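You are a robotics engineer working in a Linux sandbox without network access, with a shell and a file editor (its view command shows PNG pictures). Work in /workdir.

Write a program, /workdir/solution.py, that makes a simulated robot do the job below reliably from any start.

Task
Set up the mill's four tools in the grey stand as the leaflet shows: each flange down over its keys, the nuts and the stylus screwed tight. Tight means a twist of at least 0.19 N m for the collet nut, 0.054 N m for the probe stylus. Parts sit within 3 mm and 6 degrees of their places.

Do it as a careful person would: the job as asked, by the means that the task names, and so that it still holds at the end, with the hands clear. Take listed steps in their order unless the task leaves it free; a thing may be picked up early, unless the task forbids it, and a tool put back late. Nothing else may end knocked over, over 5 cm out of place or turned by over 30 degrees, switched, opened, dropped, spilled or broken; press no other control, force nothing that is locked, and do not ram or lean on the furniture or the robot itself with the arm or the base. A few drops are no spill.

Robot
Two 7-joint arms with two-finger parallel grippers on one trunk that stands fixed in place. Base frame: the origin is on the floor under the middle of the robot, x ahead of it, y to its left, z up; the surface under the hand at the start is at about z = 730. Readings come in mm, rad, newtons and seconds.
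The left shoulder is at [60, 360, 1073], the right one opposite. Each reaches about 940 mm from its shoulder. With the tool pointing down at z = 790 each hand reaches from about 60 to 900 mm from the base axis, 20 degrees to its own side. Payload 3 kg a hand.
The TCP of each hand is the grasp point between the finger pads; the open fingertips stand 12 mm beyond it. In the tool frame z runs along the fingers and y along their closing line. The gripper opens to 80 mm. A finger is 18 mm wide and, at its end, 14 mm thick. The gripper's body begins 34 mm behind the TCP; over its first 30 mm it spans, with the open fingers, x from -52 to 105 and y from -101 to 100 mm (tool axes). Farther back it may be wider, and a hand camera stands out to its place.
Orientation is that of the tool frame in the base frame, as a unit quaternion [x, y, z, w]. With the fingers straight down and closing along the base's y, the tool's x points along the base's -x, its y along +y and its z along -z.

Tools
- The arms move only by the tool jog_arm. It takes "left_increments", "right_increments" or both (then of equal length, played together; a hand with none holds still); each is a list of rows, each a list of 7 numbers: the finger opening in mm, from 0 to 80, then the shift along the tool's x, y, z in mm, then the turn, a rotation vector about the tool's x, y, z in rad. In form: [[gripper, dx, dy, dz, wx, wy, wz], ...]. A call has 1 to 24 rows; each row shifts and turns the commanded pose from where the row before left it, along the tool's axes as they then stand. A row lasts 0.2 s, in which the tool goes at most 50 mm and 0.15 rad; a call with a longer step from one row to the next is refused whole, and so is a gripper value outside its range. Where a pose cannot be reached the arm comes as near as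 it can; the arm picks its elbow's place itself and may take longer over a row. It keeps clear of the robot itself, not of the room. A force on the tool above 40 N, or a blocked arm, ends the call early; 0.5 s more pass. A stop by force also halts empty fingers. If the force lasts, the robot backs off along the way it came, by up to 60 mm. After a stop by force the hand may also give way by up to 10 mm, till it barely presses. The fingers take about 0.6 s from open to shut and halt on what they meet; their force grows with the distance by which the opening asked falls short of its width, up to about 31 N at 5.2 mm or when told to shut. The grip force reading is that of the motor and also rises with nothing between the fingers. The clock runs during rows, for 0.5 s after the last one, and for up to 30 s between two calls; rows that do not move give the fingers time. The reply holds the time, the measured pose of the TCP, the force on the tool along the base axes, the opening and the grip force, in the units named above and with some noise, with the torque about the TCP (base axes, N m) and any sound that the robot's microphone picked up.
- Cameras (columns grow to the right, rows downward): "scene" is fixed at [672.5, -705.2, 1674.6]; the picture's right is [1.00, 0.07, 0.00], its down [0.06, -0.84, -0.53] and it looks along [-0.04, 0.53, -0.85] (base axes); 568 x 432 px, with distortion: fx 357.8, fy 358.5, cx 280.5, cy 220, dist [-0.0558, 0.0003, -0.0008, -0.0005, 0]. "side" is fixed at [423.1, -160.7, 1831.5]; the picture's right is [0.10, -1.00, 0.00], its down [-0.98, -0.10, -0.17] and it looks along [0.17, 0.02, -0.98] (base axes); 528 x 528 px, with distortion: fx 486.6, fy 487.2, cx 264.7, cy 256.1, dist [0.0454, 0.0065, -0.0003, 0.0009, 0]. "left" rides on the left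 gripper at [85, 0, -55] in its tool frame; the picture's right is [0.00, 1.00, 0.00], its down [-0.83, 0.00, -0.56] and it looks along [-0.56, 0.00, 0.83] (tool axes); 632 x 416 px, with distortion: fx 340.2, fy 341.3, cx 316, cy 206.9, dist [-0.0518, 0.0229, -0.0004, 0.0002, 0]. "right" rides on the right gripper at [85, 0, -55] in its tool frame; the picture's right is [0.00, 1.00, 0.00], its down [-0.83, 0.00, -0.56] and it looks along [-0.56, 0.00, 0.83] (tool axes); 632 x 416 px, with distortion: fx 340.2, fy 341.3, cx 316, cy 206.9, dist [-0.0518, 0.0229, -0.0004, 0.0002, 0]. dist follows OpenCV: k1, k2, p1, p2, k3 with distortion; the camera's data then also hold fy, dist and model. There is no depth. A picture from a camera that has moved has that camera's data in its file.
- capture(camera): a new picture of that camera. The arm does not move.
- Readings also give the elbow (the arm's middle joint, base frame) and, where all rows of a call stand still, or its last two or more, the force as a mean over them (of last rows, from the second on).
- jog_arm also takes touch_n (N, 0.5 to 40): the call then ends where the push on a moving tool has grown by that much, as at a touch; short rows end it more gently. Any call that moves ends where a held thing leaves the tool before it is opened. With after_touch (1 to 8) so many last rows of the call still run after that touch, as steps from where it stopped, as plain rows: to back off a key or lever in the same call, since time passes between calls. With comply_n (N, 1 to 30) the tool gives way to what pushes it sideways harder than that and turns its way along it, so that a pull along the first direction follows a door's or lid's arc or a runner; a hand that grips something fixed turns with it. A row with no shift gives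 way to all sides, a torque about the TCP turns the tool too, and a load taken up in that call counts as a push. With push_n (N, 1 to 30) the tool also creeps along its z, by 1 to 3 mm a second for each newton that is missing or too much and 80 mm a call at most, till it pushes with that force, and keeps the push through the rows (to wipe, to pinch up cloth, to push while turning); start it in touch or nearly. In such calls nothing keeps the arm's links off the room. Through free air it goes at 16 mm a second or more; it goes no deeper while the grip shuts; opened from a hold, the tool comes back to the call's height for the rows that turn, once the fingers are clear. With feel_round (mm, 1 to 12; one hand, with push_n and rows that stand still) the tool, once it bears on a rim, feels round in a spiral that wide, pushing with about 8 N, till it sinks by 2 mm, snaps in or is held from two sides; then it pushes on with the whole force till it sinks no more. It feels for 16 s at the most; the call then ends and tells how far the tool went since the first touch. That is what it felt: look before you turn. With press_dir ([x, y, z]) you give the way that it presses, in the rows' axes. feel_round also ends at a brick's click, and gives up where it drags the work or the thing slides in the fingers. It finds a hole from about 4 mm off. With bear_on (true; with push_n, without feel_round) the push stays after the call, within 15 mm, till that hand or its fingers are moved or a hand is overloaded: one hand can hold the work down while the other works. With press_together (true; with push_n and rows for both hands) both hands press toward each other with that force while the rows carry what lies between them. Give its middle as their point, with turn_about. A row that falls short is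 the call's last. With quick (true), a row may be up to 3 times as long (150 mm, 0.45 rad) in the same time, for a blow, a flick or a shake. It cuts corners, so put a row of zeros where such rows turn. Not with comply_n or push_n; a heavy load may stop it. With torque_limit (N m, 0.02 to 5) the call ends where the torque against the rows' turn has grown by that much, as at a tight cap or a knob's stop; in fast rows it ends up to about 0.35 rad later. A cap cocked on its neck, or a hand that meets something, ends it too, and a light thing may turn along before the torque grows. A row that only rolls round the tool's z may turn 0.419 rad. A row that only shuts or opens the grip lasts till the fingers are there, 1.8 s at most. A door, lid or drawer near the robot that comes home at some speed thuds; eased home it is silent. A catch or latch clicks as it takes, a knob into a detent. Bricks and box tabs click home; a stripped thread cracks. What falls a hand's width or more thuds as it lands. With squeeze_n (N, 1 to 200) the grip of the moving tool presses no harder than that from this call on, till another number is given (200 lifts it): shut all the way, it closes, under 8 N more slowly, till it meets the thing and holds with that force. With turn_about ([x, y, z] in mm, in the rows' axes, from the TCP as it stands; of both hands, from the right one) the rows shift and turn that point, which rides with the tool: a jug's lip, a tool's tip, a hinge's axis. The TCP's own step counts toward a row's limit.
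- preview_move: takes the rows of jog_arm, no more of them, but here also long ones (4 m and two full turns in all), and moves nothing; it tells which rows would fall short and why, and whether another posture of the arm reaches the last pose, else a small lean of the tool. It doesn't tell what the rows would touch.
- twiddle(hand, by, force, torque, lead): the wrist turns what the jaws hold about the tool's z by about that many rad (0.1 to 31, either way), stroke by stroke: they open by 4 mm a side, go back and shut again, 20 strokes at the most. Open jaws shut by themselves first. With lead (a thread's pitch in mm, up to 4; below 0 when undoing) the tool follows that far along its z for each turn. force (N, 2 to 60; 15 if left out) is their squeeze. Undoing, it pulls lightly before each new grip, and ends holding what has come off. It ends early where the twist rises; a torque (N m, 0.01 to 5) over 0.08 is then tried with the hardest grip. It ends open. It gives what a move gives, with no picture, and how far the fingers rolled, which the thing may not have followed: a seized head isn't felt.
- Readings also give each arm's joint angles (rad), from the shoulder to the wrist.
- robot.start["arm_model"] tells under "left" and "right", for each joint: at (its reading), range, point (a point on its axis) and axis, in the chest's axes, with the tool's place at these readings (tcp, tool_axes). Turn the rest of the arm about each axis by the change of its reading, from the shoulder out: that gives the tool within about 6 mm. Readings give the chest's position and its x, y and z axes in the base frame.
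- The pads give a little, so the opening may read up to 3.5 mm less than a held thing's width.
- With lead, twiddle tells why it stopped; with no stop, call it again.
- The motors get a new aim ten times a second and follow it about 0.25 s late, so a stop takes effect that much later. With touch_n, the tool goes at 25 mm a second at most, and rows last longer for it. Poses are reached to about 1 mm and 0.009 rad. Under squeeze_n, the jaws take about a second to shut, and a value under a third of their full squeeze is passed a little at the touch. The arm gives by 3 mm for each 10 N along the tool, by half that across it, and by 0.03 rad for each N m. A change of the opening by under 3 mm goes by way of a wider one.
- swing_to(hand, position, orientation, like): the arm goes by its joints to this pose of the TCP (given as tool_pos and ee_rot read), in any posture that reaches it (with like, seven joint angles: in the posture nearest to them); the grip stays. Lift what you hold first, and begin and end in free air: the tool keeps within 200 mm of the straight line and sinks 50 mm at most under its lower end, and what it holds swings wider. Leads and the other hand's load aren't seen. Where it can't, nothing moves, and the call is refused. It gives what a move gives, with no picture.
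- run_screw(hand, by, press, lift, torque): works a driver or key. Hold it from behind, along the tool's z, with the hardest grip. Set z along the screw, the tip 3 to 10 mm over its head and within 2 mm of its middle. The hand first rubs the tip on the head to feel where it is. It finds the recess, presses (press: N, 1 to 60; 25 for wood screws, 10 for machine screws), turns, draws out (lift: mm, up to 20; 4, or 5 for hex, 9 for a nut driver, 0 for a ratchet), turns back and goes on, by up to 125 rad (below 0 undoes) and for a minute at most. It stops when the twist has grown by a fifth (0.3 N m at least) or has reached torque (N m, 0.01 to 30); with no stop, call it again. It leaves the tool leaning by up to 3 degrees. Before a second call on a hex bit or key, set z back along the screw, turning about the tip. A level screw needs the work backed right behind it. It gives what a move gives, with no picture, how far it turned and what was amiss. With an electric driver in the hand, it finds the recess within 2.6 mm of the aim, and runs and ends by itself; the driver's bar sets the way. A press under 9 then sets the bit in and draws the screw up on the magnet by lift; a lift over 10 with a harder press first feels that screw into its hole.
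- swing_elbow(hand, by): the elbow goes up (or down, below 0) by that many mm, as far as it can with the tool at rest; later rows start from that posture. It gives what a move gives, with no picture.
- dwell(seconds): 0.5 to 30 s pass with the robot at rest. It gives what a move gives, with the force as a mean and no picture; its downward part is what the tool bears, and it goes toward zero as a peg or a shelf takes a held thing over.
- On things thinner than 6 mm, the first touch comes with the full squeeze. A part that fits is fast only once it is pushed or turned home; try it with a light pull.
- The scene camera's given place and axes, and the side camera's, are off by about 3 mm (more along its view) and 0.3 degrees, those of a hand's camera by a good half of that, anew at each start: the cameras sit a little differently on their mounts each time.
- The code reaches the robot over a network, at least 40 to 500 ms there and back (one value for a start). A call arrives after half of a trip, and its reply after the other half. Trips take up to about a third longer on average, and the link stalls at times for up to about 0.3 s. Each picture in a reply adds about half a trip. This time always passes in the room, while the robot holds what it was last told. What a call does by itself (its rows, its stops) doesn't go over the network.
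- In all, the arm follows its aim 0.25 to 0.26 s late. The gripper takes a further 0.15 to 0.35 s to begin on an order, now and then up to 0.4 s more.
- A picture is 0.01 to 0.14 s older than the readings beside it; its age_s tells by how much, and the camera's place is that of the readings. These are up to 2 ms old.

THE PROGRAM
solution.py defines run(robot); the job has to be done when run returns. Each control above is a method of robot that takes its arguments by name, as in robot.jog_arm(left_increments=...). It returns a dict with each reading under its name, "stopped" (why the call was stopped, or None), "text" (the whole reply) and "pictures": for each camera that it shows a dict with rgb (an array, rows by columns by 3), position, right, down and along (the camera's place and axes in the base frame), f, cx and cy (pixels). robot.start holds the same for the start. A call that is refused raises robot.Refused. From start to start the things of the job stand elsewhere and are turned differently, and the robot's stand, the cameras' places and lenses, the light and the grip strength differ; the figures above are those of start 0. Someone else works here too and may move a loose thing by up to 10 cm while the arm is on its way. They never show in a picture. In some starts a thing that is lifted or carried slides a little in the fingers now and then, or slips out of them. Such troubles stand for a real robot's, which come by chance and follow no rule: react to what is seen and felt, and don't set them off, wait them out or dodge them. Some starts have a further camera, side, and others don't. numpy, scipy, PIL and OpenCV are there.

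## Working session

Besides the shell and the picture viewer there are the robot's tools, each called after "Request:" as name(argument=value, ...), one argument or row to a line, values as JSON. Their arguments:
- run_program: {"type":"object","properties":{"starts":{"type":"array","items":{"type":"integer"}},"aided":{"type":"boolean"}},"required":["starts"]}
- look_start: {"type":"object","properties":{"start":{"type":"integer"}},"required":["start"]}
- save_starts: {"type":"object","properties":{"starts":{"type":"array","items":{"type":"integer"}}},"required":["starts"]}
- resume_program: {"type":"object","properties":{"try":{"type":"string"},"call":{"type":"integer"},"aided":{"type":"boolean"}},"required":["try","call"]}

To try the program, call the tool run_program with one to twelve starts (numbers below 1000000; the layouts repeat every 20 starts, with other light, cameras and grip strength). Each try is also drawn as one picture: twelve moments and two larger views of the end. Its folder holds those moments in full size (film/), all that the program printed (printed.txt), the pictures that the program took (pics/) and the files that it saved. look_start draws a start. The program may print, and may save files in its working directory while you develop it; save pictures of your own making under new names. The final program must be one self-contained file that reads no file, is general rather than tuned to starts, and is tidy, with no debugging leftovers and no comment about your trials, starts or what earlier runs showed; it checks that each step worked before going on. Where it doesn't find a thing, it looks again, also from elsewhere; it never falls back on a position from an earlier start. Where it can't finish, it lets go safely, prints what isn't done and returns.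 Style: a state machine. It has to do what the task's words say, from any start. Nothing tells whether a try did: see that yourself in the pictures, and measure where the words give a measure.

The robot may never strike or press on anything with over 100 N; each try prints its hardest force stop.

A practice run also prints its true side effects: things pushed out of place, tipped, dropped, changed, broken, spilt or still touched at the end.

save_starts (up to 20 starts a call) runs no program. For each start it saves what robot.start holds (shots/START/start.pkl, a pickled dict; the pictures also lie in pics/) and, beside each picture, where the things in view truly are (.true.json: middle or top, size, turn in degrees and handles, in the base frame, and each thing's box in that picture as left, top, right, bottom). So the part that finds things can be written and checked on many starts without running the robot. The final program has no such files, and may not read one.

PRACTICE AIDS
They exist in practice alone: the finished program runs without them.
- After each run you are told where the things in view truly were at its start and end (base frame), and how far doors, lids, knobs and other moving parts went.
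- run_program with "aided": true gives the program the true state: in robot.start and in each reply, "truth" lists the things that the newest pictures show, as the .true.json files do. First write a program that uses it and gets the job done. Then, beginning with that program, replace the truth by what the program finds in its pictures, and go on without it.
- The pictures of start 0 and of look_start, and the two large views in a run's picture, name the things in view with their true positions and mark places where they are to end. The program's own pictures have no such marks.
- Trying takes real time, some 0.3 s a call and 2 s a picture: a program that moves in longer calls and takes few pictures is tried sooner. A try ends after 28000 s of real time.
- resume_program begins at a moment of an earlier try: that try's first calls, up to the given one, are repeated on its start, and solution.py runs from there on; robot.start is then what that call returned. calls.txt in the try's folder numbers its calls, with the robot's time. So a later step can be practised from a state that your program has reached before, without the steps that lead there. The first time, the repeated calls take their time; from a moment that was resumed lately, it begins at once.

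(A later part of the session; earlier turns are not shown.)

Request:
run_program(
  starts=[42,44,45,46],
  aided=true,
)

```text
start 42: the program ran to its end; ended at 1968 s after 919 calls; force stops 0; side effects: none; picture: runs/031_start42/film.png
truly, at the start (base frame, mm): collet chuck middle [559.0, 173.0, 808.0], turned -65.0 degrees; large collet middle [547.0, -512.0, 763.0], turned -90.0 degrees; end mill middle [667.0, -446.0, 771.0], turned -90.0 degrees; collet chuck middle [559.0, 91.0, 808.0], turned -125.0 degrees; medium collet middle [547.0, -570.0, 763.0], turned -90.0 degrees; chamfer mill middle [667.0, -490.0, 769.0], turned -90.0 degrees; collet chuck middle [641.0, 91.0, 808.0], turned -30.0 degrees; small collet middle [547.0, -454.0, 763.0], turned -90.0 degrees; twist drill middle [667.0, -534.0, 774.0], turned -90.0 degrees; touch probe middle [641.0, 173.0, 818.0], turned -75.0 degrees; collet nut middle [617.0, -449.0, 766.0], turned -92.0 degrees; collet nut middle [619.0, -512.0, 766.0], turned -84.0 degrees; collet nut middle [616.0, -582.0, 766.0], turned -94.0 degrees; probe stylus middle [667.0, -578.0, 771.0], turned -90.0 degrees; setting block middle [730.0, 418.0, 748.0], turned 0.0 degrees; knurled nut middle [730.0, 463.0, 752.0], turned -90.0 degrees
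truly, at the end (base frame, mm): collet chuck middle [670.0, -230.0, 808.0], turned -91.0 degrees; large collet middle [670.0, -66.0, 878.0], turned -111.0 degrees; end mill middle [670.0, -66.0, 897.0], turned 84.0 degrees; collet chuck middle [670.0, -149.0, 808.0], turned -91.0 degrees; medium collet middle [670.0, -149.0, 878.0], turned -121.0 degrees; chamfer mill middle [670.0, -149.0, 895.0], turned -154.0 degrees; collet chuck middle [670.0, -66.0, 808.0], turned -91.0 degrees; small collet middle [670.0, -230.0, 878.0], turned -128.0 degrees; twist drill middle [670.0, -230.0, 900.0], turned -114.0 degrees; touch probe middle [670.0, -312.0, 818.0], turned -90.0 degrees; collet nut middle [670.0, -66.0, 885.0], turned -111.0 degrees; collet nut middle [670.0, -149.0, 884.0], turned 34.0 degrees; collet nut middle [670.0, -230.0, 884.0], turned 153.0 degrees; probe stylus middle [670.0, -312.0, 919.0], turned -89.0 degrees; leaflet middle [944.0, -162.0, 863.0], turned -93.0 degrees; toe strap middle [581.0, 505.0, 737.0], turned -2.0 degrees
Trouble in lift (probe): it slipped out of the fingers
clock 1967.8 calls 919 pictures 127

start 44: the program ran to its end; ended at 2077 s after 1000 calls; force stops 0; side effects: none; picture: runs/031_start44/film.png
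truly, at the start (base frame, mm): collet chuck middle [559.0, 173.0, 808.0], turned -65.0 degrees; large collet middle [547.0, -512.0, 763.0], turned -90.0 degrees; end mill middle [667.0, -446.0, 771.0], turned -90.0 degrees; collet chuck middle [559.0, 91.0, 808.0], turned -125.0 degrees; medium collet middle [547.0, -570.0, 763.0], turned -90.0 degrees; chamfer mill middle [667.0, -490.0, 769.0], turned -90.0 degrees; collet chuck middle [641.0, 91.0, 808.0], turned -30.0 degrees; small collet middle [547.0, -454.0, 763.0], turned -90.0 degrees; twist drill middle [667.0, -534.0, 774.0], turned -90.0 degrees; touch probe middle [641.0, 173.0, 818.0], turned -75.0 degrees; collet nut middle [607.0, -448.0, 766.0], turned -90.0 degrees; collet nut middle [607.0, -512.0, 766.0], turned -90.0 degrees; collet nut middle [600.0, -570.0, 766.0], turned -91.0 degrees; probe stylus middle [667.0, -578.0, 771.0], turned -90.0 degrees; toe strap middle [581.0, 433.0, 737.0], turned 3.0 degrees
truly, at the end (base frame, mm): collet chuck middle [670.0, -230.0, 808.0], turned -91.0 degrees; large collet middle [670.0, -67.0, 878.0], turned -109.0 degrees; end mill middle [670.0, -67.0, 897.0], turned -144.0 degrees; collet chuck middle [670.0, -148.0, 808.0], turned -91.0 degrees; medium collet middle [670.0, -148.0, 878.0], turned -121.0 degrees; chamfer mill middle [670.0, -148.0, 895.0], turned 76.0 degrees; collet chuck middle [670.0, -67.0, 808.0], turned -91.0 degrees; small collet middle [670.0, -230.0, 878.0], turned -131.0 degrees; twist drill middle [670.0, -230.0, 900.0], turned -19.0 degrees; touch probe middle [670.0, -312.0, 818.0], turned -91.0 degrees; collet nut middle [670.0, -67.0, 885.0], turned -88.0 degrees; collet nut middle [670.0, -148.0, 885.0],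 turned 1.0 degrees; collet nut middle [670.0, -230.0, 884.0], turned -112.0 degrees; probe stylus middle [670.0, -312.0, 919.0], turned -91.0 degrees; toe strap middle [581.0, 505.0, 737.0], turned -2.0 degrees; toe strap middle [581.0, 433.0, 737.0], turned 3.0 degrees
Trouble in carry (red collet): the arm was stopped (blocked)
Trouble in grasp (green collet): the fingers met something
clock 2077.0 calls 1000 pictures 135

start 45: the program ran to its end; ended at 2198 s after 1140 calls; force stops 0; side effects: none; picture: runs/031_start45/film.png
truly, at the start (base frame, mm): collet chuck middle [559.0, 173.0, 808.0], turned -65.0 degrees; large collet middle [547.0, -512.0, 763.0], turned -90.0 degrees; end mill middle [667.0, -446.0, 771.0], turned -90.0 degrees; collet chuck middle [559.0, 91.0, 808.0], turned -125.0 degrees; medium collet middle [547.0, -570.0, 763.0], turned -90.0 degrees; chamfer mill middle [667.0, -490.0, 769.0], turned -90.0 degrees; collet chuck middle [641.0, 91.0, 808.0], turned -30.0 degrees; small collet middle [547.0, -454.0, 763.0], turned -90.0 degrees; twist drill middle [667.0, -534.0, 774.0], turned -90.0 degrees; touch probe middle [641.0, 173.0, 818.0], turned -75.0 degrees; collet nut middle [611.0, -448.0, 766.0], turned -90.0 degrees; collet nut middle [613.0, -515.0, 766.0], turned -87.0 degrees; collet nut middle [607.0, -576.0, 766.0], turned -90.0 degrees; probe stylus middle [667.0, -578.0, 771.0], turned -90.0 degrees; setting block middle [730.0, 418.0, 748.0], turned 0.0 degrees; toe strap middle [581.0, 433.0, 737.0], turned 3.0 degrees
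truly, at the end (base frame, mm): collet chuck middle [670.0, -230.0, 808.0], turned -90.0 degrees; large collet middle [670.0, -66.0, 878.0], turned -126.0 degrees; end mill middle [670.0, -66.0, 897.0], turned -122.0 degrees; collet chuck middle [670.0, -148.0, 808.0], turned 89.0 degrees; medium collet middle [670.0, -149.0, 878.0], turned 90.0 degrees; chamfer mill middle [709.0, -335.0, 736.0], turned -131.0 degrees; collet chuck middle [670.0, -66.0, 808.0], turned -91.0 degrees; small collet middle [670.0, -231.0, 878.0], turned -128.0 degrees; twist drill middle [670.0, -219.0, 734.0], turned 99.0 degrees; touch probe middle [670.0, -313.0, 818.0], turned -91.0 degrees; collet nut middle [670.0, -66.0, 885.0], turned -81.0 degrees; collet nut middle [670.0, -148.0, 884.0], turned -41.0 degrees; collet nut middle [607.0, -576.0, 766.0], turned -90.0 degrees; probe stylus middle [670.0, -313.0, 919.0], turned -89.0 degrees; toe strap middle [581.0, 505.0, 737.0], turned -2.0 degrees; toe strap middle [581.0, 433.0, 737.0], turned 3.0 degrees
Trouble in grasp (drill): there is no room to grip it
Trouble in grasp (drill): there is no room to grip it
Trouble in grasp (drill): there is no room to grip it
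Trouble in grasp (drill): there is no room to grip it
Trouble in grasp (drill): there is no room to grip it
Trouble in grasp (drill): there is no room to grip it
Trouble in grasp (drill): there is no room to grip it
Trouble in grasp (drill): there is no room to grip it
Trouble in grasp (drill): there is no room to grip it
Trouble in grasp (drill): the fingers met something
Trouble in grasp (drill): the fingers did not close on it
Trouble in grasp (drill): there is no room to grip it
Trouble in insert (nut): it does not go in
Trouble in screw (nut): the fingers met something
Trouble in insert (nut): it slipped out of the fingers
Not done: the drill of pocket 3
Not done: the nut of pocket 3
clock 2197.9 calls 1140 pictures 145

start 46: the program ran to its end; ended at 2358 s after 1113 calls; force stops 0; side effects: none; picture: runs/031_start46/film.png
truly, at the start (base frame, mm): collet chuck middle [559.0, 173.0, 808.0], turned -65.0 degrees; large collet middle [547.0, -512.0, 763.0], turned -90.0 degrees; end mill middle [667.0, -446.0, 771.0], turned -90.0 degrees; collet chuck middle [559.0, 91.0, 808.0], turned -125.0 degrees; medium collet middle [547.0, -570.0, 763.0], turned -90.0 degrees; chamfer mill middle [667.0, -490.0, 769.0], turned -90.0 degrees; collet chuck middle [641.0, 91.0, 808.0], turned -30.0 degrees; small collet middle [547.0, -454.0, 763.0], turned -90.0 degrees; twist drill middle [667.0, -534.0, 774.0], turned -90.0 degrees; touch probe middle [641.0, 173.0, 818.0], turned -75.0 degrees; collet nut middle [605.0, -442.0, 766.0], turned -85.0 degrees; collet nut middle [608.0, -510.0, 766.0], turned -86.0 degrees; collet nut middle [614.0, -581.0, 766.0], turned -91.0 degrees; probe stylus middle [667.0, -578.0, 771.0],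 turned -90.0 degrees; toe strap middle [581.0, 433.0, 737.0], turned 3.0 degrees; setting block middle [730.0, 418.0, 748.0], turned 0.0 degrees
truly, at the end (base frame, mm): collet chuck middle [670.0, -231.0, 808.0], turned -90.0 degrees; large collet middle [670.0, -67.0, 878.0], turned -137.0 degrees; end mill middle [670.0, -67.0, 897.0], turned -121.0 degrees; collet chuck middle [670.0, -148.0, 808.0], turned -91.0 degrees; medium collet middle [670.0, -149.0, 878.0], turned -151.0 degrees; chamfer mill middle [670.0, -148.0, 895.0], turned 77.0 degrees; collet chuck middle [670.0, -67.0, 808.0], turned -91.0 degrees; small collet middle [670.0, -231.0, 878.0], turned -128.0 degrees; twist drill middle [664.0, -257.0, 734.0], turned -100.0 degrees; touch probe middle [670.0, -313.0, 818.0], turned -90.0 degrees; collet nut middle [670.0, -67.0, 885.0], turned -79.0 degrees; collet nut middle [670.0, -148.0, 885.0], turned -75.0 degrees; collet nut middle [614.0, -581.0, 766.0], turned -91.0 degrees; probe stylus middle [670.0, -313.0, 919.0], turned 67.0 degrees; leaflet middle [894.0, -107.0, 863.0], turned -86.0 degrees; toe strap middle [581.0, 505.0, 737.0], turned -2.0 degrees
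Trouble in carry (red collet): it slipped out of the fingers
Trouble in carry (green collet): it slipped out of the fingers
Trouble in grasp (drill): there is no room to grip it
Trouble in grasp (drill): there is no room to grip it
Trouble in grasp (drill): there is no room to grip it
Trouble in grasp (drill): there is no room to grip it
Trouble in grasp (drill): there is no room to grip it
Trouble in grasp (drill): there is no room to grip it
Trouble in grasp (drill): there is no room to grip it
Trouble in grasp (drill): there is no room to grip it
Trouble in grasp (drill): there is no room to grip it
Trouble in grasp (drill): there is no room to grip it
Trouble in grasp (drill): there is no room to grip it
Trouble in grasp (drill): there is no room to grip it
Trouble in grasp (drill): there is no room to grip it
Trouble in insert (stylus): it does not go in
Trouble in screw (stylus): the arm was stopped (blocked)
Not done: the drill of pocket 3
Not done: the nut of pocket 3
clock 2357.9 calls 1113 pictures 186
```

```bash
cd /workdir; python story.py 031_ -f | sed 's/\(!!there is no room to grip it@[0-9.]* [^!]*\)\{3,\}/...no room... /' | cut -c1-900; grep -n "out of reach" runs/031_start4*/log.txt | cut -c1-270
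```

```text
== runs/031_start42 clock 1964.7
  221.6 ('probe', 3) [640,173,818] G(30,0) !!it slipped out of the fingers@240.0 [640,173,818] G(8,0) held p0.0 [670,-312,818]
  370.7 ('green collet', 1) [547,-570,763] G(20,0) INJ[614,-92] search [641,-90,747] lay(180,-65) [542,-91,747] G(20,0) [670,-148,877]
  544.5 ('blue collet', 2) [547,-454,763] G(20,0) INJ[619,-138] search [645,-137,747] lay(180,-65) [543,-138,747] G(20,0) [670,-230,877]
  718.0 ('end mill', 0) [667,-446,771] G(30,0) INJ[607,-238] search [601,-240,738] t90 b179 G(179,-50) [670,-66,897]
  862.2 ('chamfer mill', 1) [667,-490,769] G(30,0) INJ[622,-168] search miss(true [641,-169,765] t0) [641,-169,765] lay(180,-65) [543,-170,765] G(20,0) held p0.0 rim4 [670,-148,894]
  1114.2 ('nut', 0) [618,-449,766] G(40,0) INJ[600,-188] search [637,-189,742] lay(180,-59) [541,-188,742] G(20,0) screw [670,-66,885]
== runs/031_start44 clock 2074.1
  363.2 ('green collet', 1) [548,-569,763] G(20,0) INJ[608,-184] search [635,-183,747] lay(180,-65) !!the fingers met something@462.1 [635,-183,747] lay(180,-65) [542,-182,747] G(20,0) [671,-148,877]
  571.2 ('blue collet', 2) [548,-454,763] G(20,0) INJ[599,-147] search [628,-148,747] lay(180,-65) [542,-148,747] G(20,0) [670,-230,878]
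  734.2 ('end mill', 0) [667,-445,771] G(30,0) INJ[606,-104] search [630,-106,767] lay(180,-50) [540,-106,767] G(20,0) [671,-66,898]
  904.9 ('chamfer mill', 1) [668,-489,769] G(30,0) INJ[606,-157] search [613,-156,736] t90 b178(TRUE [608,-157,736] t90) G(178,-50) [671,-148,895]
  1049.0 ('drill', 2) [668,-534,774] G(20,0) INJ[600,-252] search [644,-266,734] t89 b-9 lay(171,-50) [543,-265,734] t90 b-10 G(-10,-10) [670,-230,898]
  1378.7 ('nut', 1) [608,-511,766] G(30,0) INJ[580,-200] search [617,-199,742] lay(180,-55) [541,-198,742] G(20,0) screw [670,-148,885]
== runs/031_start45 clock 2195.7
  242.6 ('red collet', 0) [547,-512,763] G(20,0) INJ[610,-234] search [638,-232,747] lay(180,-65) [540,-234,747] G(20,0) [669,-66,878]
  433.8 ('blue collet', 2) [547,-454,763] G(20,0) INJ[608,-253] search [636,-252,747] lay(180,-65) [541,-251,747] G(20,0) held p0.0 [670,-231,877]
  663.0 ('drill', 2) [667,-534,774] G(20,0) INJ[617,-160] search [641,-164,748] t110 b21(TRUE [661,-152,734] t90) ...no room... !!the fingers met something@1173.8 [643,-157,734] t91 b-170(TRUE [661,-152,734] t90) lay(190,-50) !!the fingers did not close on it@1205.7 search [636,-165,748] t112 b24(TRUE [661,-152,734] t90) !!there is no room to grip it@1276.4 **GIVE UP**
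  1440.2 ('nut', 1) [613,-515,766] G(40,0) held p0.0 rim30 screw miss(true [665,-147,887] t4) search miss(true [665,-147,887] t4) [665,-147,888] G(20,0) rim31 !!it does not go in@1766.1 [668,-149,887] screw !!the fingers met something@1895.4 [668,-149,887] screw [668,-146,888] G(40,0) rim1 !!it slipped out of the fingers@1967.1 [670,-144,887] t4 b96 G(96,-4) rim1 screw [670,-149,885]
== runs/031_start46 clock 2355.5
  253.3 ('red collet', 0) [547,-513,763] G(20,0) INJ[618,-112] search [645,-110,747] lay(180,-62) [541,-110,747] G(20,0) !!it slipped out of the fingers@388.7 miss(true [617,-66,742] t83) search [618,-66,742] t82 b60 lay(190,-50) [538,-66,742] t82 b65 lay(45,30) [506,-231,742] t89 b3(TRUE [506,-231,741] t83) G(3,-25) held p64.3 [670,-66,878]
  540.8 ('green collet', 1) [547,-570,763] G(20,0) !!it slipped out of the fingers@557.3 search [447,-498,742] t89 b3(TRUE [447,-498,742] t83) G(3,-35) held p54.7 rim4 [671,-149,878]
  655.6 ('blue collet', 2) [548,-454,763] G(20,0) INJ[609,-234] search miss(true [636,-233,747] t0) miss(true [636,-233,747] t0) miss(true [636,-233,747] t0) miss(true [636,-233,747] t0) miss(true [636,-233,747] t0) search [636,-233,747] lay(180,-65) [540,-232,747] G(20,0) held p0.0 [670,-231,878]
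  915.8 ('chamfer mill', 1) [668,-490,769] G(30,0) INJ[605,-241] search [601,-242,736] t90 b179(TRUE [596,-242,736] t90) G(179,-50) [671,-149,895]
  1047.7 ('drill', 2) [667,-534,774] G(20,0) INJ[618,-252] search [663,-258,734] t90 b-11 ...no room... 
  1990.2 ('stylus', 3) [668,-579,772] G(20,0) INJ[600,-278] search [552,-308,737] t90 b-157 G(19,30) held p-60.3 rim31 !!it does not go in@2111.1 [552,-309,737] t90 b-162 G(190,-45) screw !!the arm was stopped (blocked)@2257.2 [670,-314,921] screw [670,-314,920]
runs/031_start44/log.txt:210:    306.3 #149 4 {'touch_n': 5} [ 515.1 -275.4  760.5] yaw -180 p -55 F [0.3, 0.6, -0.5] Tz 0.04 op 0.0 j7 -0.096 ['right hand out of reach, approached as far as the arm can: row 3 (row 3: joint 5 at its end (1 is at the shoul']
runs/031_start46/log.txt:1454:   2257.2 #1046 15 {'push_n': 2.5} [ 662.2 -305.1  915.2] yaw -46 p 46 F [-3.1, -0.7, 13.4] Tz -0.04 op 13.5 j7 -1.496 ['right hand out of reach, approached as far as the arm can: row 12 (row 12: joint 5, 6 at its end (1 is at the ']
runs/031_start46/log.txt:1468:   2262.2 #1058 24  [ 662.2 -305.1  914.9] yaw -46 p 45 F [0.4, -0.2, -0.6] Tz -0.03 op 24.7 j7 -1.525 ['right hand out of reach, approached as far as the arm can: row 1 (row 1: joint 6 at its end (1 is at the shoul']
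runs/031_start46/log.txt:1472:   2264.6 #1060 3  [ 660.3 -307.2  932.5] yaw -46 p 46 F [-0.5, 0.2, 0.3] Tz 0.0 op 35.0 j7 -1.677 ['right hand out of reach, approached as far as the arm can: row 2 (row 2: joint 5, 6 at its end (1 is at the sh']
runs/031_start46/log.txt:1473:   2266.4 #1061 6  [ 658.9 -308.6  948.1] yaw -45 p 46 F [-1.3, 0.5, 0.4] Tz -0.01 op 80.2 j7 -1.679 ['right hand out of reach, approached as far as the arm can: row 2 (row 2: joint 5, 6 at its end (1 is at the sh']
runs/031_start46/log.txt:1474:   2267.2 #1062 5  [ 649.2 -300.6  959.7] yaw -45 p 46 F [0.3, 0.9, -0.4] Tz 0.0 op 80.2 j7 -1.656 ['right hand out of reach, approached as far as the arm can: row 1 (row 1: joint 5, 6 at its end (1 is at the sh']
runs/031_start46/log.txt:1475:   2268.0 #1063 6  [ 649.  -300.5  958.9] yaw -45 p 45 F [-0.3, 0.7, 0.2] Tz 0.06 op 80.2 j7 -1.676 ['right hand out of reach, approached as far as the arm can: row 1 (row 1: joint 5, 6 at its end (1 is at the sh']
```

```bash
cd /workdir && ls && ls src && wc -l src/* && cat brief.sh && ls tries | tail -12
```

```text
brief.sh
build.py
cams.pkl
data.py
debug.py
ed.py
exp
geo.py
held.py
lab.py
mock.py
mont.py
pics
res.sh
runs
shots
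show.sh
solution.py
src
src_016
src_020
src_022
src_024
src_025
src_026
src_029
start0
story.py
t_aud2.py
t_aud3.py
t_audit.py
t_b.py
t_b2.py
t_bench.py
t_c.py
t_cal.py
t_ch.py
t_ch2.py
t_cl.py
t_col.py
t_cov.py
t_find.py
t_free.py
t_fx.py
t_hunt.py
t_j.py
t_miss.py
t_o.py
t_ov.py
t_p.py
t_p2.py
t_pr.py
t_pr2.py
t_prof.py
t_q.py
t_rect.py
t_res.py
t_room.py
t_s.py
t_s2.py
t_sec.py
t_slip.py
t_stand.py
t_stand2.py
t_stand3.py
t_w.py
t_w2.py
v
0_doc.txt
a_geometry.py
b_models.py
c_pictures.py
d_finding.py
e_world.py
f_arm.py
g_plans.py
h_job.py
     5 src/0_doc.txt
    89 src/a_geometry.py
   252 src/b_models.py
   206 src/c_pictures.py
   185 src/d_finding.py
   353 src/e_world.py
   182 src/f_arm.py
   267 src/g_plans.py
   571 src/h_job.py
  2110 total
#!/bin/bash
# brief.sh run from_clock to_clock
awk -v a=$2 -v b=$3 '{ if ($2 ~ /^#/) t=$1+0; if (t>=a && t<=b) print }' runs/$1/log.txt | grep -v 'STATE judge\|STATE choose\|picture' | sed 's/np.float64//g; s/array//g; s/\(\.[0-9]\)[0-9]\{3,\}/\1/g; s/(right hand): //; s/the force on the tool changed by as much as was asked.*/TOUCH/; s/ \+/ /g' | grep -v -E "${5:-^ [0-9.]+ #[0-9]+ [0-9]+ [^a-z]*(touch_n[^a-z]*)?yaw.*j7 [-0-9.]+ $}" | cut -c1-${4:-260}ls: cannot access 'tries': No such file or directory
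```

```bash
cd /workdir && cat src/h_job.py
```

```text
# ---------------------------------------------------------------- the state machine

FRESH_STARTS = 4
ATTEMPTS = 30      # at one step of the leaflet
PROBES = np.concatenate([radius * heading(np.arange(count) * 360.0 / count)
                         for radius, count in ((0.0, 1), (1.2, 6), (2.4, 10), (3.6, 14))])


class Job:
    """Each state does one thing, checks it, and returns the next state."""

    def __init__(self, robot):
        self.robot, self.arm, self.camera, self.world = robot, Arm(robot, "right"), Camera(), World()
        self.steps, self.undone = list(LEAFLET), []
        self.references, self.leads, self.tried, self.misses = [], [], [], []
        self.part = self.grip = self.hold = self.landing = self.resting_pose = None
        self.attempts, self.looked_under = 0, False

    def run(self):
        state, last_resorts = self.park, {self.start_over: self.finish, self.give_up: self.finish, self.finish: None}
        while state:
            try:
                state = state()
            except (Trouble, self.robot.Refused) as trouble:
                print(f"Trouble in {state.__name__}{f' ({self.part.kind.name})' if self.part else ''}: {trouble}")
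                state = last_resorts.get(state, self.recover if self.part else self.start_over)

    # ---- moving and looking

    @property
    def load(self):
        return self.hold.skin(self.part.solid) if self.arm.holding else None

    def surroundings(self, margin):
        """The relief of everything that is not in the hand."""
        return self.world.relief(without=self.part if self.arm.holding else None).widened(margin)

    def travel(self, *goals):
        """Goes to the last pose by way of the others, as low as is safe; with a part, at a walking pace."""
        arm, poses = self.arm, [self.arm.pose]
        opening, stride = (arm.opening, 22) if arm.holding else (arm.grip, 45)
        for corner in route(arm.pose, list(goals), self.surroundings(12), opening, self.load):
            if np.linalg.norm(corner.place - poses[-1].place) > 0.01 or corner[1:] != poses[-1][1:]:
                poses += between(poses[-1], corner, stride)
        arm.move(poses[1:])

    def lower(self, pose, slack):
        """Brings the open hand down to the pose, gently, and at most `slack` mm short of it."""
        arm = self.arm
        outside = pose.shifted(self.world.stand.way_out(pose, hand_skin(round(arm.grip))))
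        above = self.surroundings(12).above(outside, arm.grip, 3)
        self.travel(above.raised(15))
        met = arm.approach(above, 6) or arm.feel([outside, pose], 6, stride=4)
        if met and np.linalg.norm(arm.pose.place - pose.place) > slack:
            raise Trouble("the fingers met something")

    def emerge(self):
        """Draws the hand and what it holds out from under the stand's plate. True if it was there."""
        arm, points = self.arm, hand_skin(round(self.arm.opening))
        shift = self.world.stand.way_out(arm.pose, np.r_[points, self.load] if arm.holding else points)
        if shift.any():
            arm.feel([arm.pose.shifted(shift).raised(3)], 22)
        return shift.any()

    def unwind(self):
        """Rises high over the bench, backing off first if need be, and takes up a roomy posture."""
        arm = self.arm
        for back in (0, 80):
            pose = arm.pose.shifted(-back * arm.pose.axes[2])
            high = pose.raised(max(0.0, self.world.bench + 330 - pose.place[2]))
            if not arm.play(between(arm.pose, pose, 30) + between(pose, high, 30)):
                break
        arm.play(between(arm.pose, Pose(arm.pose.place, arm.pose.yaw, 0.0), 30))
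        arm.swing_home()

    def take(self, width):
        """Closes the fingers on something of that width; with None, of any width."""
        arm = self.arm
        arm.shut(width or self.part.kind.width)
        if not arm.holding or width and not -4 < arm.opening - width < 1.5:
            arm.holding = False
            raise Trouble("the fingers did not close on it")

    def let_go(self, opening):
        """Opens the fingers and rises until they have room to open fully. What clings to them is twisted off."""
        arm = self.arm
        arm.open(opening)
        self.hold = None
        self.emerge()
        released, clear = arm.pose, self.surroundings(12).above(arm.pose.raised(10), 80, 10)
        if not in_reach(clear.place, 15):
            clear = clear.shifted(40 * unit(SHOULDER - clear.place))
        arm.play(between(arm.pose, clear, 25))
        for turn in (15, -15):
            if arm.reading("force")[2] < -5:
                arm.feel([released], 8)
                arm.feel([arm.pose._replace(yaw=released.yaw + turn)], 15)
                arm.play(between(arm.pose, clear, 25))
        arm.grip = 80.0

    def look_from(self, pose):
        self.travel(pose)
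        return self.arm.look(self.camera)

    # ---- getting to know the bench

    def park(self):
        """Takes the left hand out of the way."""
        left = Arm(self.robot, "left")
        left.move(between(left.pose, Pose(np.array([450.0, 480.0, 1100.0]), 0.0, 0.0), 45))
        return self.survey

    def survey(self):
        """Looks over the bench for the stand, the rack and the tray; if need be, from further places."""
        world = self.world
        for spots in (((600, -480), (600, -180), (590, 90)), ((480, 150), (480, -200), (480, -650), (720, -350))):
            for x, y in spots:
                pose = Pose(np.array([x, y, 1100.0]), 0.0, -20.0)
                self.arm.move(between(self.arm.pose, pose, 45))
                self.references.append((pose, self.arm.look(self.camera)))
            views = [view for _, view in self.references]
            self.camera.balance(views)
            self.camera.align(views)
            if all([find_fixture(fixture, views, world.bench) for fixture in (world.stand, world.rack, world.tray)]):
                world.stand.face(views)
                return self.calibrate
        raise Trouble("the stand, the rack or the tray was not found")

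    def calibrate(self):
        """Feels the height of the stand, then fits the stand and the camera's mount to pictures from all sides."""
        arm, world, stand = self.arm, self.world, self.world.stand
        spot = Pose(to_base(stand.frame, np.array([0, -28, 12])), bearing(stand.frame.axes[1]), 0.0)
        arm.grip = 0.0
        arm.move(between(arm.pose, spot.raised(200), 45) + between(spot.raised(200), spot.raised(25), 45))
        if arm.play(between(arm.pose, spot.raised(-20), 1.3), touch_n=4) != "touch":
            raise Trouble("the stand's top was not felt")
        world.rest_on(arm.frame.place[2] - 12.4 - stand.height)
        arm.grip = 80.0
        views = [view for _, view in self.references]
        views += [self.look_from(viewpoint(stand.frame.place, yaw, 195)) for yaw in steps(*yaw_range(spot.place), 100)]
        self.camera.align(views)
        fit = fit_edges(stand.outline, stand.frame, views, (5, 5, 0, 0, 0, 0.05), (3, 3, 3, 0.01, 0.01, 0.01),
                        (8, 6, 4, 3, 2, 2, 1.5, 1.5))
        if fit.support < 0.6:
            raise Trouble("the stand does not look as it should")
        stand.frame, self.camera.mount = fit.frame, fit.mount
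        for fixture in (world.rack, world.tray):
            find_fixture(fixture, views, world.bench)
        return self.take_stock

    def take_stock(self):
        """Looks closely at the tray, and notes the parts that stand in it and in the rack."""
        world = self.world
        for yaw in (60.0, -15.0):
            pose = viewpoint(world.tray.frame.place + 20 * UP, yaw, 240, -10.0)
            self.references.append((pose, self.look_from(pose)))
        for kind in sorted({part.kind for part in world.parts}, key=lambda kind: (-kind.solid.radius, kind.name)):
            found = self.at_home(kind, [view for _, view in self.references])
            for part in (part for part in world.parts if part.kind is kind):
                for sighting in found:
                    if part.foot is None and sighting.score > FAINT and not world.taken(sighting, part):
                        part.seen_as(sighting)
        if not self.attempts and any(part.foot is None for part in world.parts):
            raise Trouble("a part is missing from the rack or the tray")
        world.holes = [circle_edges(part.at(part.kind.sink), part.solid.radius + 2, 3).points
                       for part in world.parts if part.kind.sink and part.foot is not None]
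        return self.choose

    def at_home(self, kind, views):
        """Sightings of such a part standing in its rack or tray, in pictures taken from the reference poses."""
        fixture = self.world.home(kind)
        spans = [steps(-half, half, 2.5) for half in fixture.half - 8]
        centres = to_base(fixture.frame, grid(*spans, [kind.solid.length / 2 - kind.sink]))
        return sightings(kind.solid, centres, UP, kind.sink - 1, views[:-2] if kind in HOLDERS else views[-2:], STANDING, 8)

    def look_under(self):
        """With the holders in place, notes how it looks under the stand, where a small part may come to lie."""
        stand, self.looked_under = self.world.stand, True
        middle = to_base(stand.frame, np.array([0, -38, -stand.height]))
        for turn in (25, -25):
            pose = viewpoint(middle, bearing(stand.frame.axes[1]) + turn, 225, PEERING)
            self.references.insert(0, (pose, self.look_from(pose)))
        return self.choose

    # ---- finding the next part

    def choose(self):
        if not self.steps:
            return self.finish
        if self.steps[0][0] not in HOLDERS and not self.looked_under:
            return self.look_under
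        kind, pocket = self.steps.pop(0)
        goal = self.world.stand.pocket(pocket)
        self.part = min((part for part in self.world.parts if part.kind is kind and part.pocket is None),
                        key=lambda part: np.inf if part.foot is None else np.linalg.norm(part.foot - goal))
        self.part.pocket, self.attempts, self.leads, self.tried, self.misses = pocket, 0, [], [], []
        return self.search if self.part.foot is None else self.locate

    def locate(self):
        """Takes a close look where the part is thought to be."""
        part = self.part
        views = [self.look_from(pose) for pose in viewpoints(part, self.world, self.arm.pose.yaw)]
        leniency = self.attempts + 6 * self.world.stand.shelters(part.middle)
        sighting = self.world.close_look(part, views, np.interp(leniency, (5, 15), (LIKELY, FAINT)))
        if sighting is None:
            self.misses.append(part.foot)
            self.attempts += 0.5
            return self.follow_lead if self.leads else self.search
        part.seen_as(sighting)
        if part.kind in HOLDERS and tilt(part.axis) < 6:
            part.slot = slot_bearing(part.foot, views)
        self.leads = []
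        return self.judge

    def search(self):
        """Takes the survey's pictures again, and hunts for the part wherever they have changed."""
        part, world = self.part, self.world
        self.attempts += 3
        if self.attempts > ATTEMPTS:
            return self.give_up
        part.foot = None
        views = [self.look_from(pose) for pose, _ in self.references]
        found = [sighting for sighting in self.at_home(part.kind, views) if sighting.score > FAINT]
        for view, (_, earlier) in zip(views, self.references):
            world.heed_news(view, earlier, part)
        found += world.leads(part, views) + [self.in_place()]
        self.leads = []
        for sighting in sorted(found, key=self.promise, reverse=True):
            if not world.taken(sighting, part) and all(np.linalg.norm(sighting.foot - lead.foot) > 25 for lead in self.leads):
                self.leads.append(sighting)
        del self.leads[5:]
        return self.follow_lead

    def promise(self, lead):
        """The lead's score, less for each time that the hand has been there in vain."""
        misses = sum(np.linalg.norm(foot - lead.foot) < 20 for foot in self.misses)
        return lead.score * 0.8 ** (misses + len(self.tried_at(lead.foot, 20)))

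    def follow_lead(self):
        self.part.seen_as(self.leads.pop(0))
        return self.locate

    def in_place(self):
        """The part as it would stand if it had just been put in its place."""
        kind = self.part.kind
        return Sighting(LIKELY, self.world.centre(self.part.pocket) + kind.touch * UP, UP, kind.hidden - 1)

    def tried_at(self, foot, radius):
        """The hand's poses in this step's earlier grips on a part that was seen about here."""
        return [pose for earlier, pose in self.tried if np.linalg.norm(earlier - foot) < radius]

    def judge(self):
        """Decides from the part's pose what is left to do with it."""
        part, kind = self.part, self.part.kind
        if self.world.seated(part, part) and (part.tight or not kind.twist):
            part.placed = True
            return self.choose
        self.attempts += 1
        if self.attempts > ATTEMPTS:
            return self.give_up
        on_thread = kind.twist and self.world.excess(part, part) < kind.touch - kind.seat + 2
        return self.screw if on_thread else self.grasp

    # ---- bringing it to its place

    def landings(self, relief, kind, hold, opening):
        stand = self.world.stand.frame
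        return landings(relief, kind, hold, self.world.centre(self.part.pocket), bearing(stand.axes[0]), opening)

    def reachable(self, plans, hold, *way):
        """The first of these landings that the arm can reach by way of those poses, with some room to spare."""
        kind, centre = self.part.kind, self.world.centre(self.part.pocket)
        feet = centre + np.outer([kind.mouth + 70, kind.touch - 15, kind.mouth + 70], UP)
        return next((plan for plan in plans if self.arm.can_reach(*way, *(hold.pose(foot, plan.yaw) for foot in feet))), None)

    def grips(self, style, relief):
        """The grips of that style: the roomy ones first, those tried here later, and those tried twice not at all."""
        tried = [attitude(pose) for pose in self.tried_at(self.part.foot, 4)]
        for margin in (7, 4, 1.5):
            wide = relief.widened(margin)
            grips = [(tried.count(attitude(grip.pose)), grip) for grip in style(self.part, wide, margin)]
            for tries, grip in sorted(grips, key=lambda pair: 4 * pair[0] - pair[1].merit):
                if tries < 2 and accessible(grip, wide, self.world.stand):
                    yield grip

    def direct_grip(self, style, kind):
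        """A grip from which the part can go to its place, and the landing for it."""
        others, plans, unreachable = self.world.relief(without=self.part).widened(2), {}, set()
        for grip in self.grips(style, self.world.relief()):
            hold = grip.hold
            alike = (round(hold.pitch), *np.rint(hold.foot), hold.slot, grip.opening)
            if alike not in plans:
                plans[alike] = self.landings(others, kind, hold, grip.opening)
            if plans[alike] and attitude(grip.pose) not in unreachable:
                if plan := self.reachable(plans[alike], hold, *visit(grip.pose)):
                    return grip, plan, grip.pose
                unreachable.add(attitude(grip.pose))
        return None

    def interim_grip(self, style):
        """A grip from which the part can be laid handier, and the pose that does so."""
        others, useless = self.world.relief(without=self.part).widened(8), set()
        for grip in self.grips(style, self.world.relief_round(self.part)):
            if (attitude(grip.pose), round(grip.hold.pitch)) not in useless:
                spot = laying(others, self.world, self.part, grip)
                if spot and self.arm.can_reach(*visit(grip.pose), spot):
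                    return grip, None, spot
                useless.add((attitude(grip.pose), round(grip.hold.pitch)))
        return None

    def drawing_grip(self):
        """A grip by which the part can be drawn out from under the stand, and the pose that it is drawn to."""
        world, middle = self.world, self.part.middle
        if self.part.kind in HOLDERS or not world.stand.shelters(middle):
            return None
        for grip in self.grips(functools.partial(tip_grips, world.stand), world.relief_round(self.part)):
            spot = grip.pose.shifted((world.lane(middle, 130) - middle) * [1, 1, 0])
            if self.arm.can_reach(*visit(grip.pose), spot):
                return grip, None, spot
        return None

    def plan_grip(self):
        kind = self.part.kind
        plan = (self.direct_grip(end_grips, kind) or self.direct_grip(side_grips, kind)
                or kind.twist and self.direct_grip(side_grips, kind._replace(twist=0.0))
                or self.drawing_grip() or self.interim_grip(flange_grips) or self.interim_grip(side_grips)
                or self.interim_grip(rough_grips))
        if not plan:
            raise Trouble("there is no room to grip it")
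        return plan

    def grasp(self):
        self.grip, self.landing, self.resting_pose = self.plan_grip()
        self.tried.append((self.part.foot, self.grip.pose))
        self.arm.grip = self.grip.opening
        self.lower(self.grip.pose, 3)
        self.take(self.grip.width)
        self.hold = Hold.of(self.arm.frame, self.part.foot, self.part.axis, self.grip.hold.slot)
        return self.lift

    def lift(self):
        arm = self.arm
        if self.emerge() and self.landing:
            self.resting_pose = arm.pose.raised(-3)
        hangs = self.landing and self.part.kind in HOLDERS and self.hold.slot is None
        if hangs:
            self.hold = self.grip.hold
        if arm.feel([self.surroundings(3).above(arm.pose.raised(8), arm.opening, 8, self.load)], 22):
            arm.holding = False
            raise Trouble("it is stuck")
        return self.straighten if hangs else self.carry if self.landing else self.set_down

    def straighten(self):
        """Finds out how a holder has come to hang in the fingers."""
        self.travel(self.surroundings(12).above(self.arm.pose._replace(roll=0.0), self.arm.opening, 15, self.load))
        self.check_hold(steps(-75, 75, 1.5))
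        plans = self.landings(self.surroundings(2), self.part.kind, self.hold, self.grip.opening)
        self.landing = self.reachable(plans, self.hold)
        return self.carry if self.landing else self.set_down

    def carry(self):
        """Takes the part over its pocket; if it is upright, by way of the strip in front of the stand."""
        world, hold, opening, here = self.world, self.hold, self.arm.opening, self.arm.pose
        centre, relief, length = world.centre(self.part.pocket), self.surroundings(12), max(self.part.solid.length, 100)
        if np.linalg.norm((here.place - centre)[:2]) > 60 and tilt(self.part.axis) < 10:
            turning = world.lane(centre, length)
            yaw = min((self.landing.yaw, bearing(world.stand.frame.axes[1])),
                      key=lambda yaw: max(0.0, -relief.room(hold.pose(turning + 15 * UP, yaw), opening)))
            first = Pose(world.lane(here.place, length), yaw if abs(yaw - here.yaw) < 50 else here.yaw, 0.0)
            way = [hold.pose(world.lane(pose.place, length), pose.yaw)
                   for pose in [first] + between(first, Pose(turning, yaw, 0.0), 70, 90)]
            self.travel(*way[:-1], relief.above(way[-1], opening, 15, self.load))
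        self.travel(relief.above(hold.pose(centre, self.landing.yaw), opening, 18, self.load))
        return self.insert

    def check_hold(self, swings=(0.0,)):
        """Measures how far the part has slid along its axis, and by which of these angles it has swung."""
        solid, view = self.part.solid, self.arm.look(self.camera)
        holds, slides = [self.hold.swung(swing) for swing in swings], solid.length / 2 + steps(-16, 4, 0.5)[:, None]
        centres = np.concatenate([to_base(view.hand, hold.foot + slides * hold.axis) for hold in holds])
        axes = np.repeat([hold.axis @ view.hand.axes for hold in holds], len(slides), 0)
        expected = likeness(solid, to_base(view.hand, self.hold.foot + solid.length / 2 * self.hold.axis)[None],
                            self.hold.axis @ view.hand.axes, [view], -1, 0.7)[0]
        for sighting in sightings(solid, centres, axes, -1, [view], LOOSE if len(swings) > 1 else HELD, 4)[:1]:
            hold = Hold.of(view.hand, sighting.foot, sighting.axis, self.hold.slot)
            if sighting.score > max(FAINT, 1.2 * expected) and np.linalg.norm(hold.foot - self.hold.foot) > 2:
                self.hold = hold

    def height(self):
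        """How high the held part's foot is over the stand."""
        return to_base(self.arm.frame, self.hold.foot)[2] - self.world.stand.frame.place[2]

    def insert(self):
        """Lowers the part into its place, feeling round for the opening if it lands on the rim."""
        arm, kind, yaw = self.arm, self.part.kind, self.landing.yaw
        centre = self.world.centre(self.part.pocket)
        entry = self.hold.pose(centre + (kind.mouth + 4) * UP, yaw)
        if not arm.approach(entry.raised(arm.pose.place[2] - entry.place[2] - 8), 5):
            arm.approach(entry, 5)
        scale = 4 if kind in HOLDERS else 1
        for shift in scale * PROBES:
            foot = centre + shift + (kind.touch + self.landing.short - 5) * UP
            goal = Pose(foot - self.hold.foot @ arm.frame.axes, yaw, self.hold.pitch)
            arm.move([goal.raised(arm.pose.place[2] - goal.place[2])])
            arm.feel([goal], 4 + 2 * (kind in HOLDERS), stride=3.5)
            if self.height() > kind.touch + self.landing.short + 4 and not shift.any():
                self.check_hold()
            if self.entered(centre + shift):
                break
            arm.move(between(arm.pose, arm.pose.raised(2 + 2 * scale), 10))
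        else:
            raise Trouble("it does not go in")
        self.part.seen_as(self.in_place())
        if self.landing.turns:
            return self.screw
        self.let_go(self.grip.opening)
        return self.locate

    def entered(self, centre):
        """Works the part home from where it has touched. False if it stands on the rim instead."""
        arm, kind = self.arm, self.part.kind
        if self.landing.turns:
            if self.height() < kind.mouth + 2.5:
                self.turn_pressing(self.landing.last_yaw, 8, 2.5)
                if self.height() < kind.mouth - 2 or arm.feel([arm.pose.raised(3)], 4, stride=1.5):
                    return True
                arm.move(between(arm.pose, self.hold.pose(centre + (kind.mouth + 2) * UP, self.landing.yaw), 10))
            return False
        for swing in (-4, 4, 0) if kind in HOLDERS and self.hold.slot is not None else ():
            if kind.seat + 2.5 < self.height() < kind.seat + 12:
                self.turn_pressing(self.landing.yaw + swing, 0.9, 5)
        return self.height() < kind.caught

    def turn_pressing(self, yaw, pace, force):
        """Turns the held part round its axis while pressing it down."""
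        arm = self.arm
        foot = to_base(arm.aim, self.hold.foot)
        arm.play([self.hold.pose(foot, turn) for turn in steps(arm.pose.yaw, yaw, pace)[1:]], about=self.hold.foot,
                 push_n=force, press_dir=[float(value) for value in -self.hold.axis])

    def set_down(self):
        """Puts the part where it was taken from, or on a free spot."""
        arm, part, pose, self.resting_pose = self.arm, self.part, self.resting_pose, None
        self.travel(self.surroundings(3).above(pose, arm.opening, 15, self.load))
        arm.feel([pose.raised(-1)], 4)
        if pose is not self.grip.pose:
            part.seen_as(self.hold.sighting(pose))
        self.let_go(self.grip.opening)
        return self.locate

    # ---- screwing

    def plan_strokes(self, opening):
        part, kind = self.part, self.part.kind
        foot = self.world.centre(part.pocket) + kind.seat * UP
        relief = self.world.relief(without=part).widened(2)
        for hold in screwing_holds(kind):
            for allowed in (1, 3.5, 6):
                plan = sweep(relief, hold, foot, opening, allowed)
                if plan and self.arm.can_reach(hold.pose(foot, plan.yaw), hold.pose(foot, plan.last_yaw)):
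                    return hold, foot + plan.short * UP, plan
        raise Trouble("there is no room to turn it")

    def screw(self):
        """Turns the part stroke by stroke until it is tight."""
        arm, part, kind = self.arm, self.part, self.part.kind
        opening, self.hold = kind.width + 11, None
        arm.open(opening)
        hold, foot, plan = self.plan_strokes(opening)
        start, about, pace = hold.pose(foot, plan.yaw), hold.foot if hold.pitch else None, 8 if hold.pitch else 17
        self.lower(start, 2)
        for _ in range(math.ceil(7 * 360 / (plan.yaw - plan.last_yaw))):
            arm.settle(start)
            self.take(kind.width)
            stroke = [hold.pose(foot, yaw) for yaw in steps(plan.yaw, plan.last_yaw, pace)[1:]]
            if arm.play(stroke, about, torque_limit=max(0.1, kind.twist)):
                part.tight = self.tighten(hold, foot, plan.last_yaw)
            if part.tight:
                part.foot = foot - plan.short * UP
                self.let_go(opening)
                return self.locate
            arm.open(opening)
            arm.move([hold.pose(foot, yaw) for yaw in steps(arm.pose.yaw, plan.yaw, pace)])
        raise Trouble("it does not get tight")

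    def tighten(self, hold, foot, last_yaw):
        """Turns on in small steps. True once the part has twice borne a third more twist than is asked."""
        arm, wanted, borne = self.arm, 1.35 * self.part.kind.twist, 0
        for yaw in np.arange(arm.pose.yaw - 3, max(last_yaw, arm.pose.yaw - 65), -3):
            arm.move([hold.pose(foot, yaw)])
            borne += arm.reading("ft_torque")[2] > 0.7 * wanted and arm.twist() > wanted
            if borne == 2 or arm.reading("ft_torque")[2] > 2 * wanted + 0.05:
                return True
        return False

    # ---- mishaps, and the end

    def lay_here(self):
        """Lays the held part straight down, if the bench is free there and the arm gets low enough. True if it did."""
        def gap():
            return to_base(arm.frame, self.load)[:, 2].min() - self.world.bench

        arm = self.arm
        if self.surroundings(8).room(arm.pose, arm.opening, self.load) > gap() - 10:
            arm.play(between(arm.pose, arm.pose.raised(-gap() - 1), 5), touch_n=4)
        if gap() > 12:
            return False
        self.part.seen_as(self.hold.sighting(arm.frame))
        self.let_go(self.grip.opening)
        self.unwind()
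        return True

    def recover(self):
        """Puts down what is held, frees the hand, and looks for the part where it is likeliest to be."""
        arm, part = self.arm, self.part
        self.attempts += 1
        if self.attempts > ATTEMPTS:
            return self.give_up
        near_place = self.hold and np.linalg.norm((arm.frame.place - self.in_place().foot)[:2]) < 40
        if arm.holding and self.hold and not (near_place and self.height() < part.kind.caught):
            if arm.cramped:
                if self.lay_here():
                    return self.locate
                self.unwind()
            if self.resting_pose:
                return self.set_down
            arm.feel([arm.pose.raised(-350)], 4)
        next_state = self.search if part.foot is None or len(self.tried_at(part.foot, 4)) > 1 else self.locate
        if near_place:
            part.seen_as(self.in_place())
            next_state = self.locate
        elif self.hold and np.linalg.norm((arm.frame.place - self.grip.pose.place)[:2]) > 30:
            next_state = self.search
        self.let_go(max(arm.grip, arm.opening + 10))
        self.unwind()
        return next_state

    def start_over(self):
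        """Frees the hand and gets to know the bench afresh."""
        self.attempts += 1
        if self.attempts > FRESH_STARTS:
            return self.finish
        self.camera, self.world, self.references = Camera(), World(), []
        self.unwind()
        self.arm.open(80)
        return self.survey

    def give_up(self):
        """Leaves this step, and those that build on it, undone."""
        pocket = self.part.pocket
        self.undone += [(self.part.kind, pocket)] + [step for step in self.steps if step[1] == pocket]
        self.steps = [step for step in self.steps if step[1] != pocket]
        if self.arm.holding and self.hold:
            self.arm.feel([self.arm.pose.raised(-250)], 4)
        self.let_go(self.arm.opening + 10)
        return self.choose

    def finish(self):
        """Tells what is left undone, and takes the hand clear."""
        arm = self.arm
        for kind, pocket in self.undone + self.steps:
            print(f"Not done: the {kind.name} of pocket {pocket + 1}")
        arm.open(max(arm.grip, arm.opening + 8))
        arm.play(between(arm.pose, arm.pose.raised(max(10.0, self.world.bench + 300 - arm.pose.place[2])), 30))
        return None


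def run(robot):
    Job(robot).run()
```

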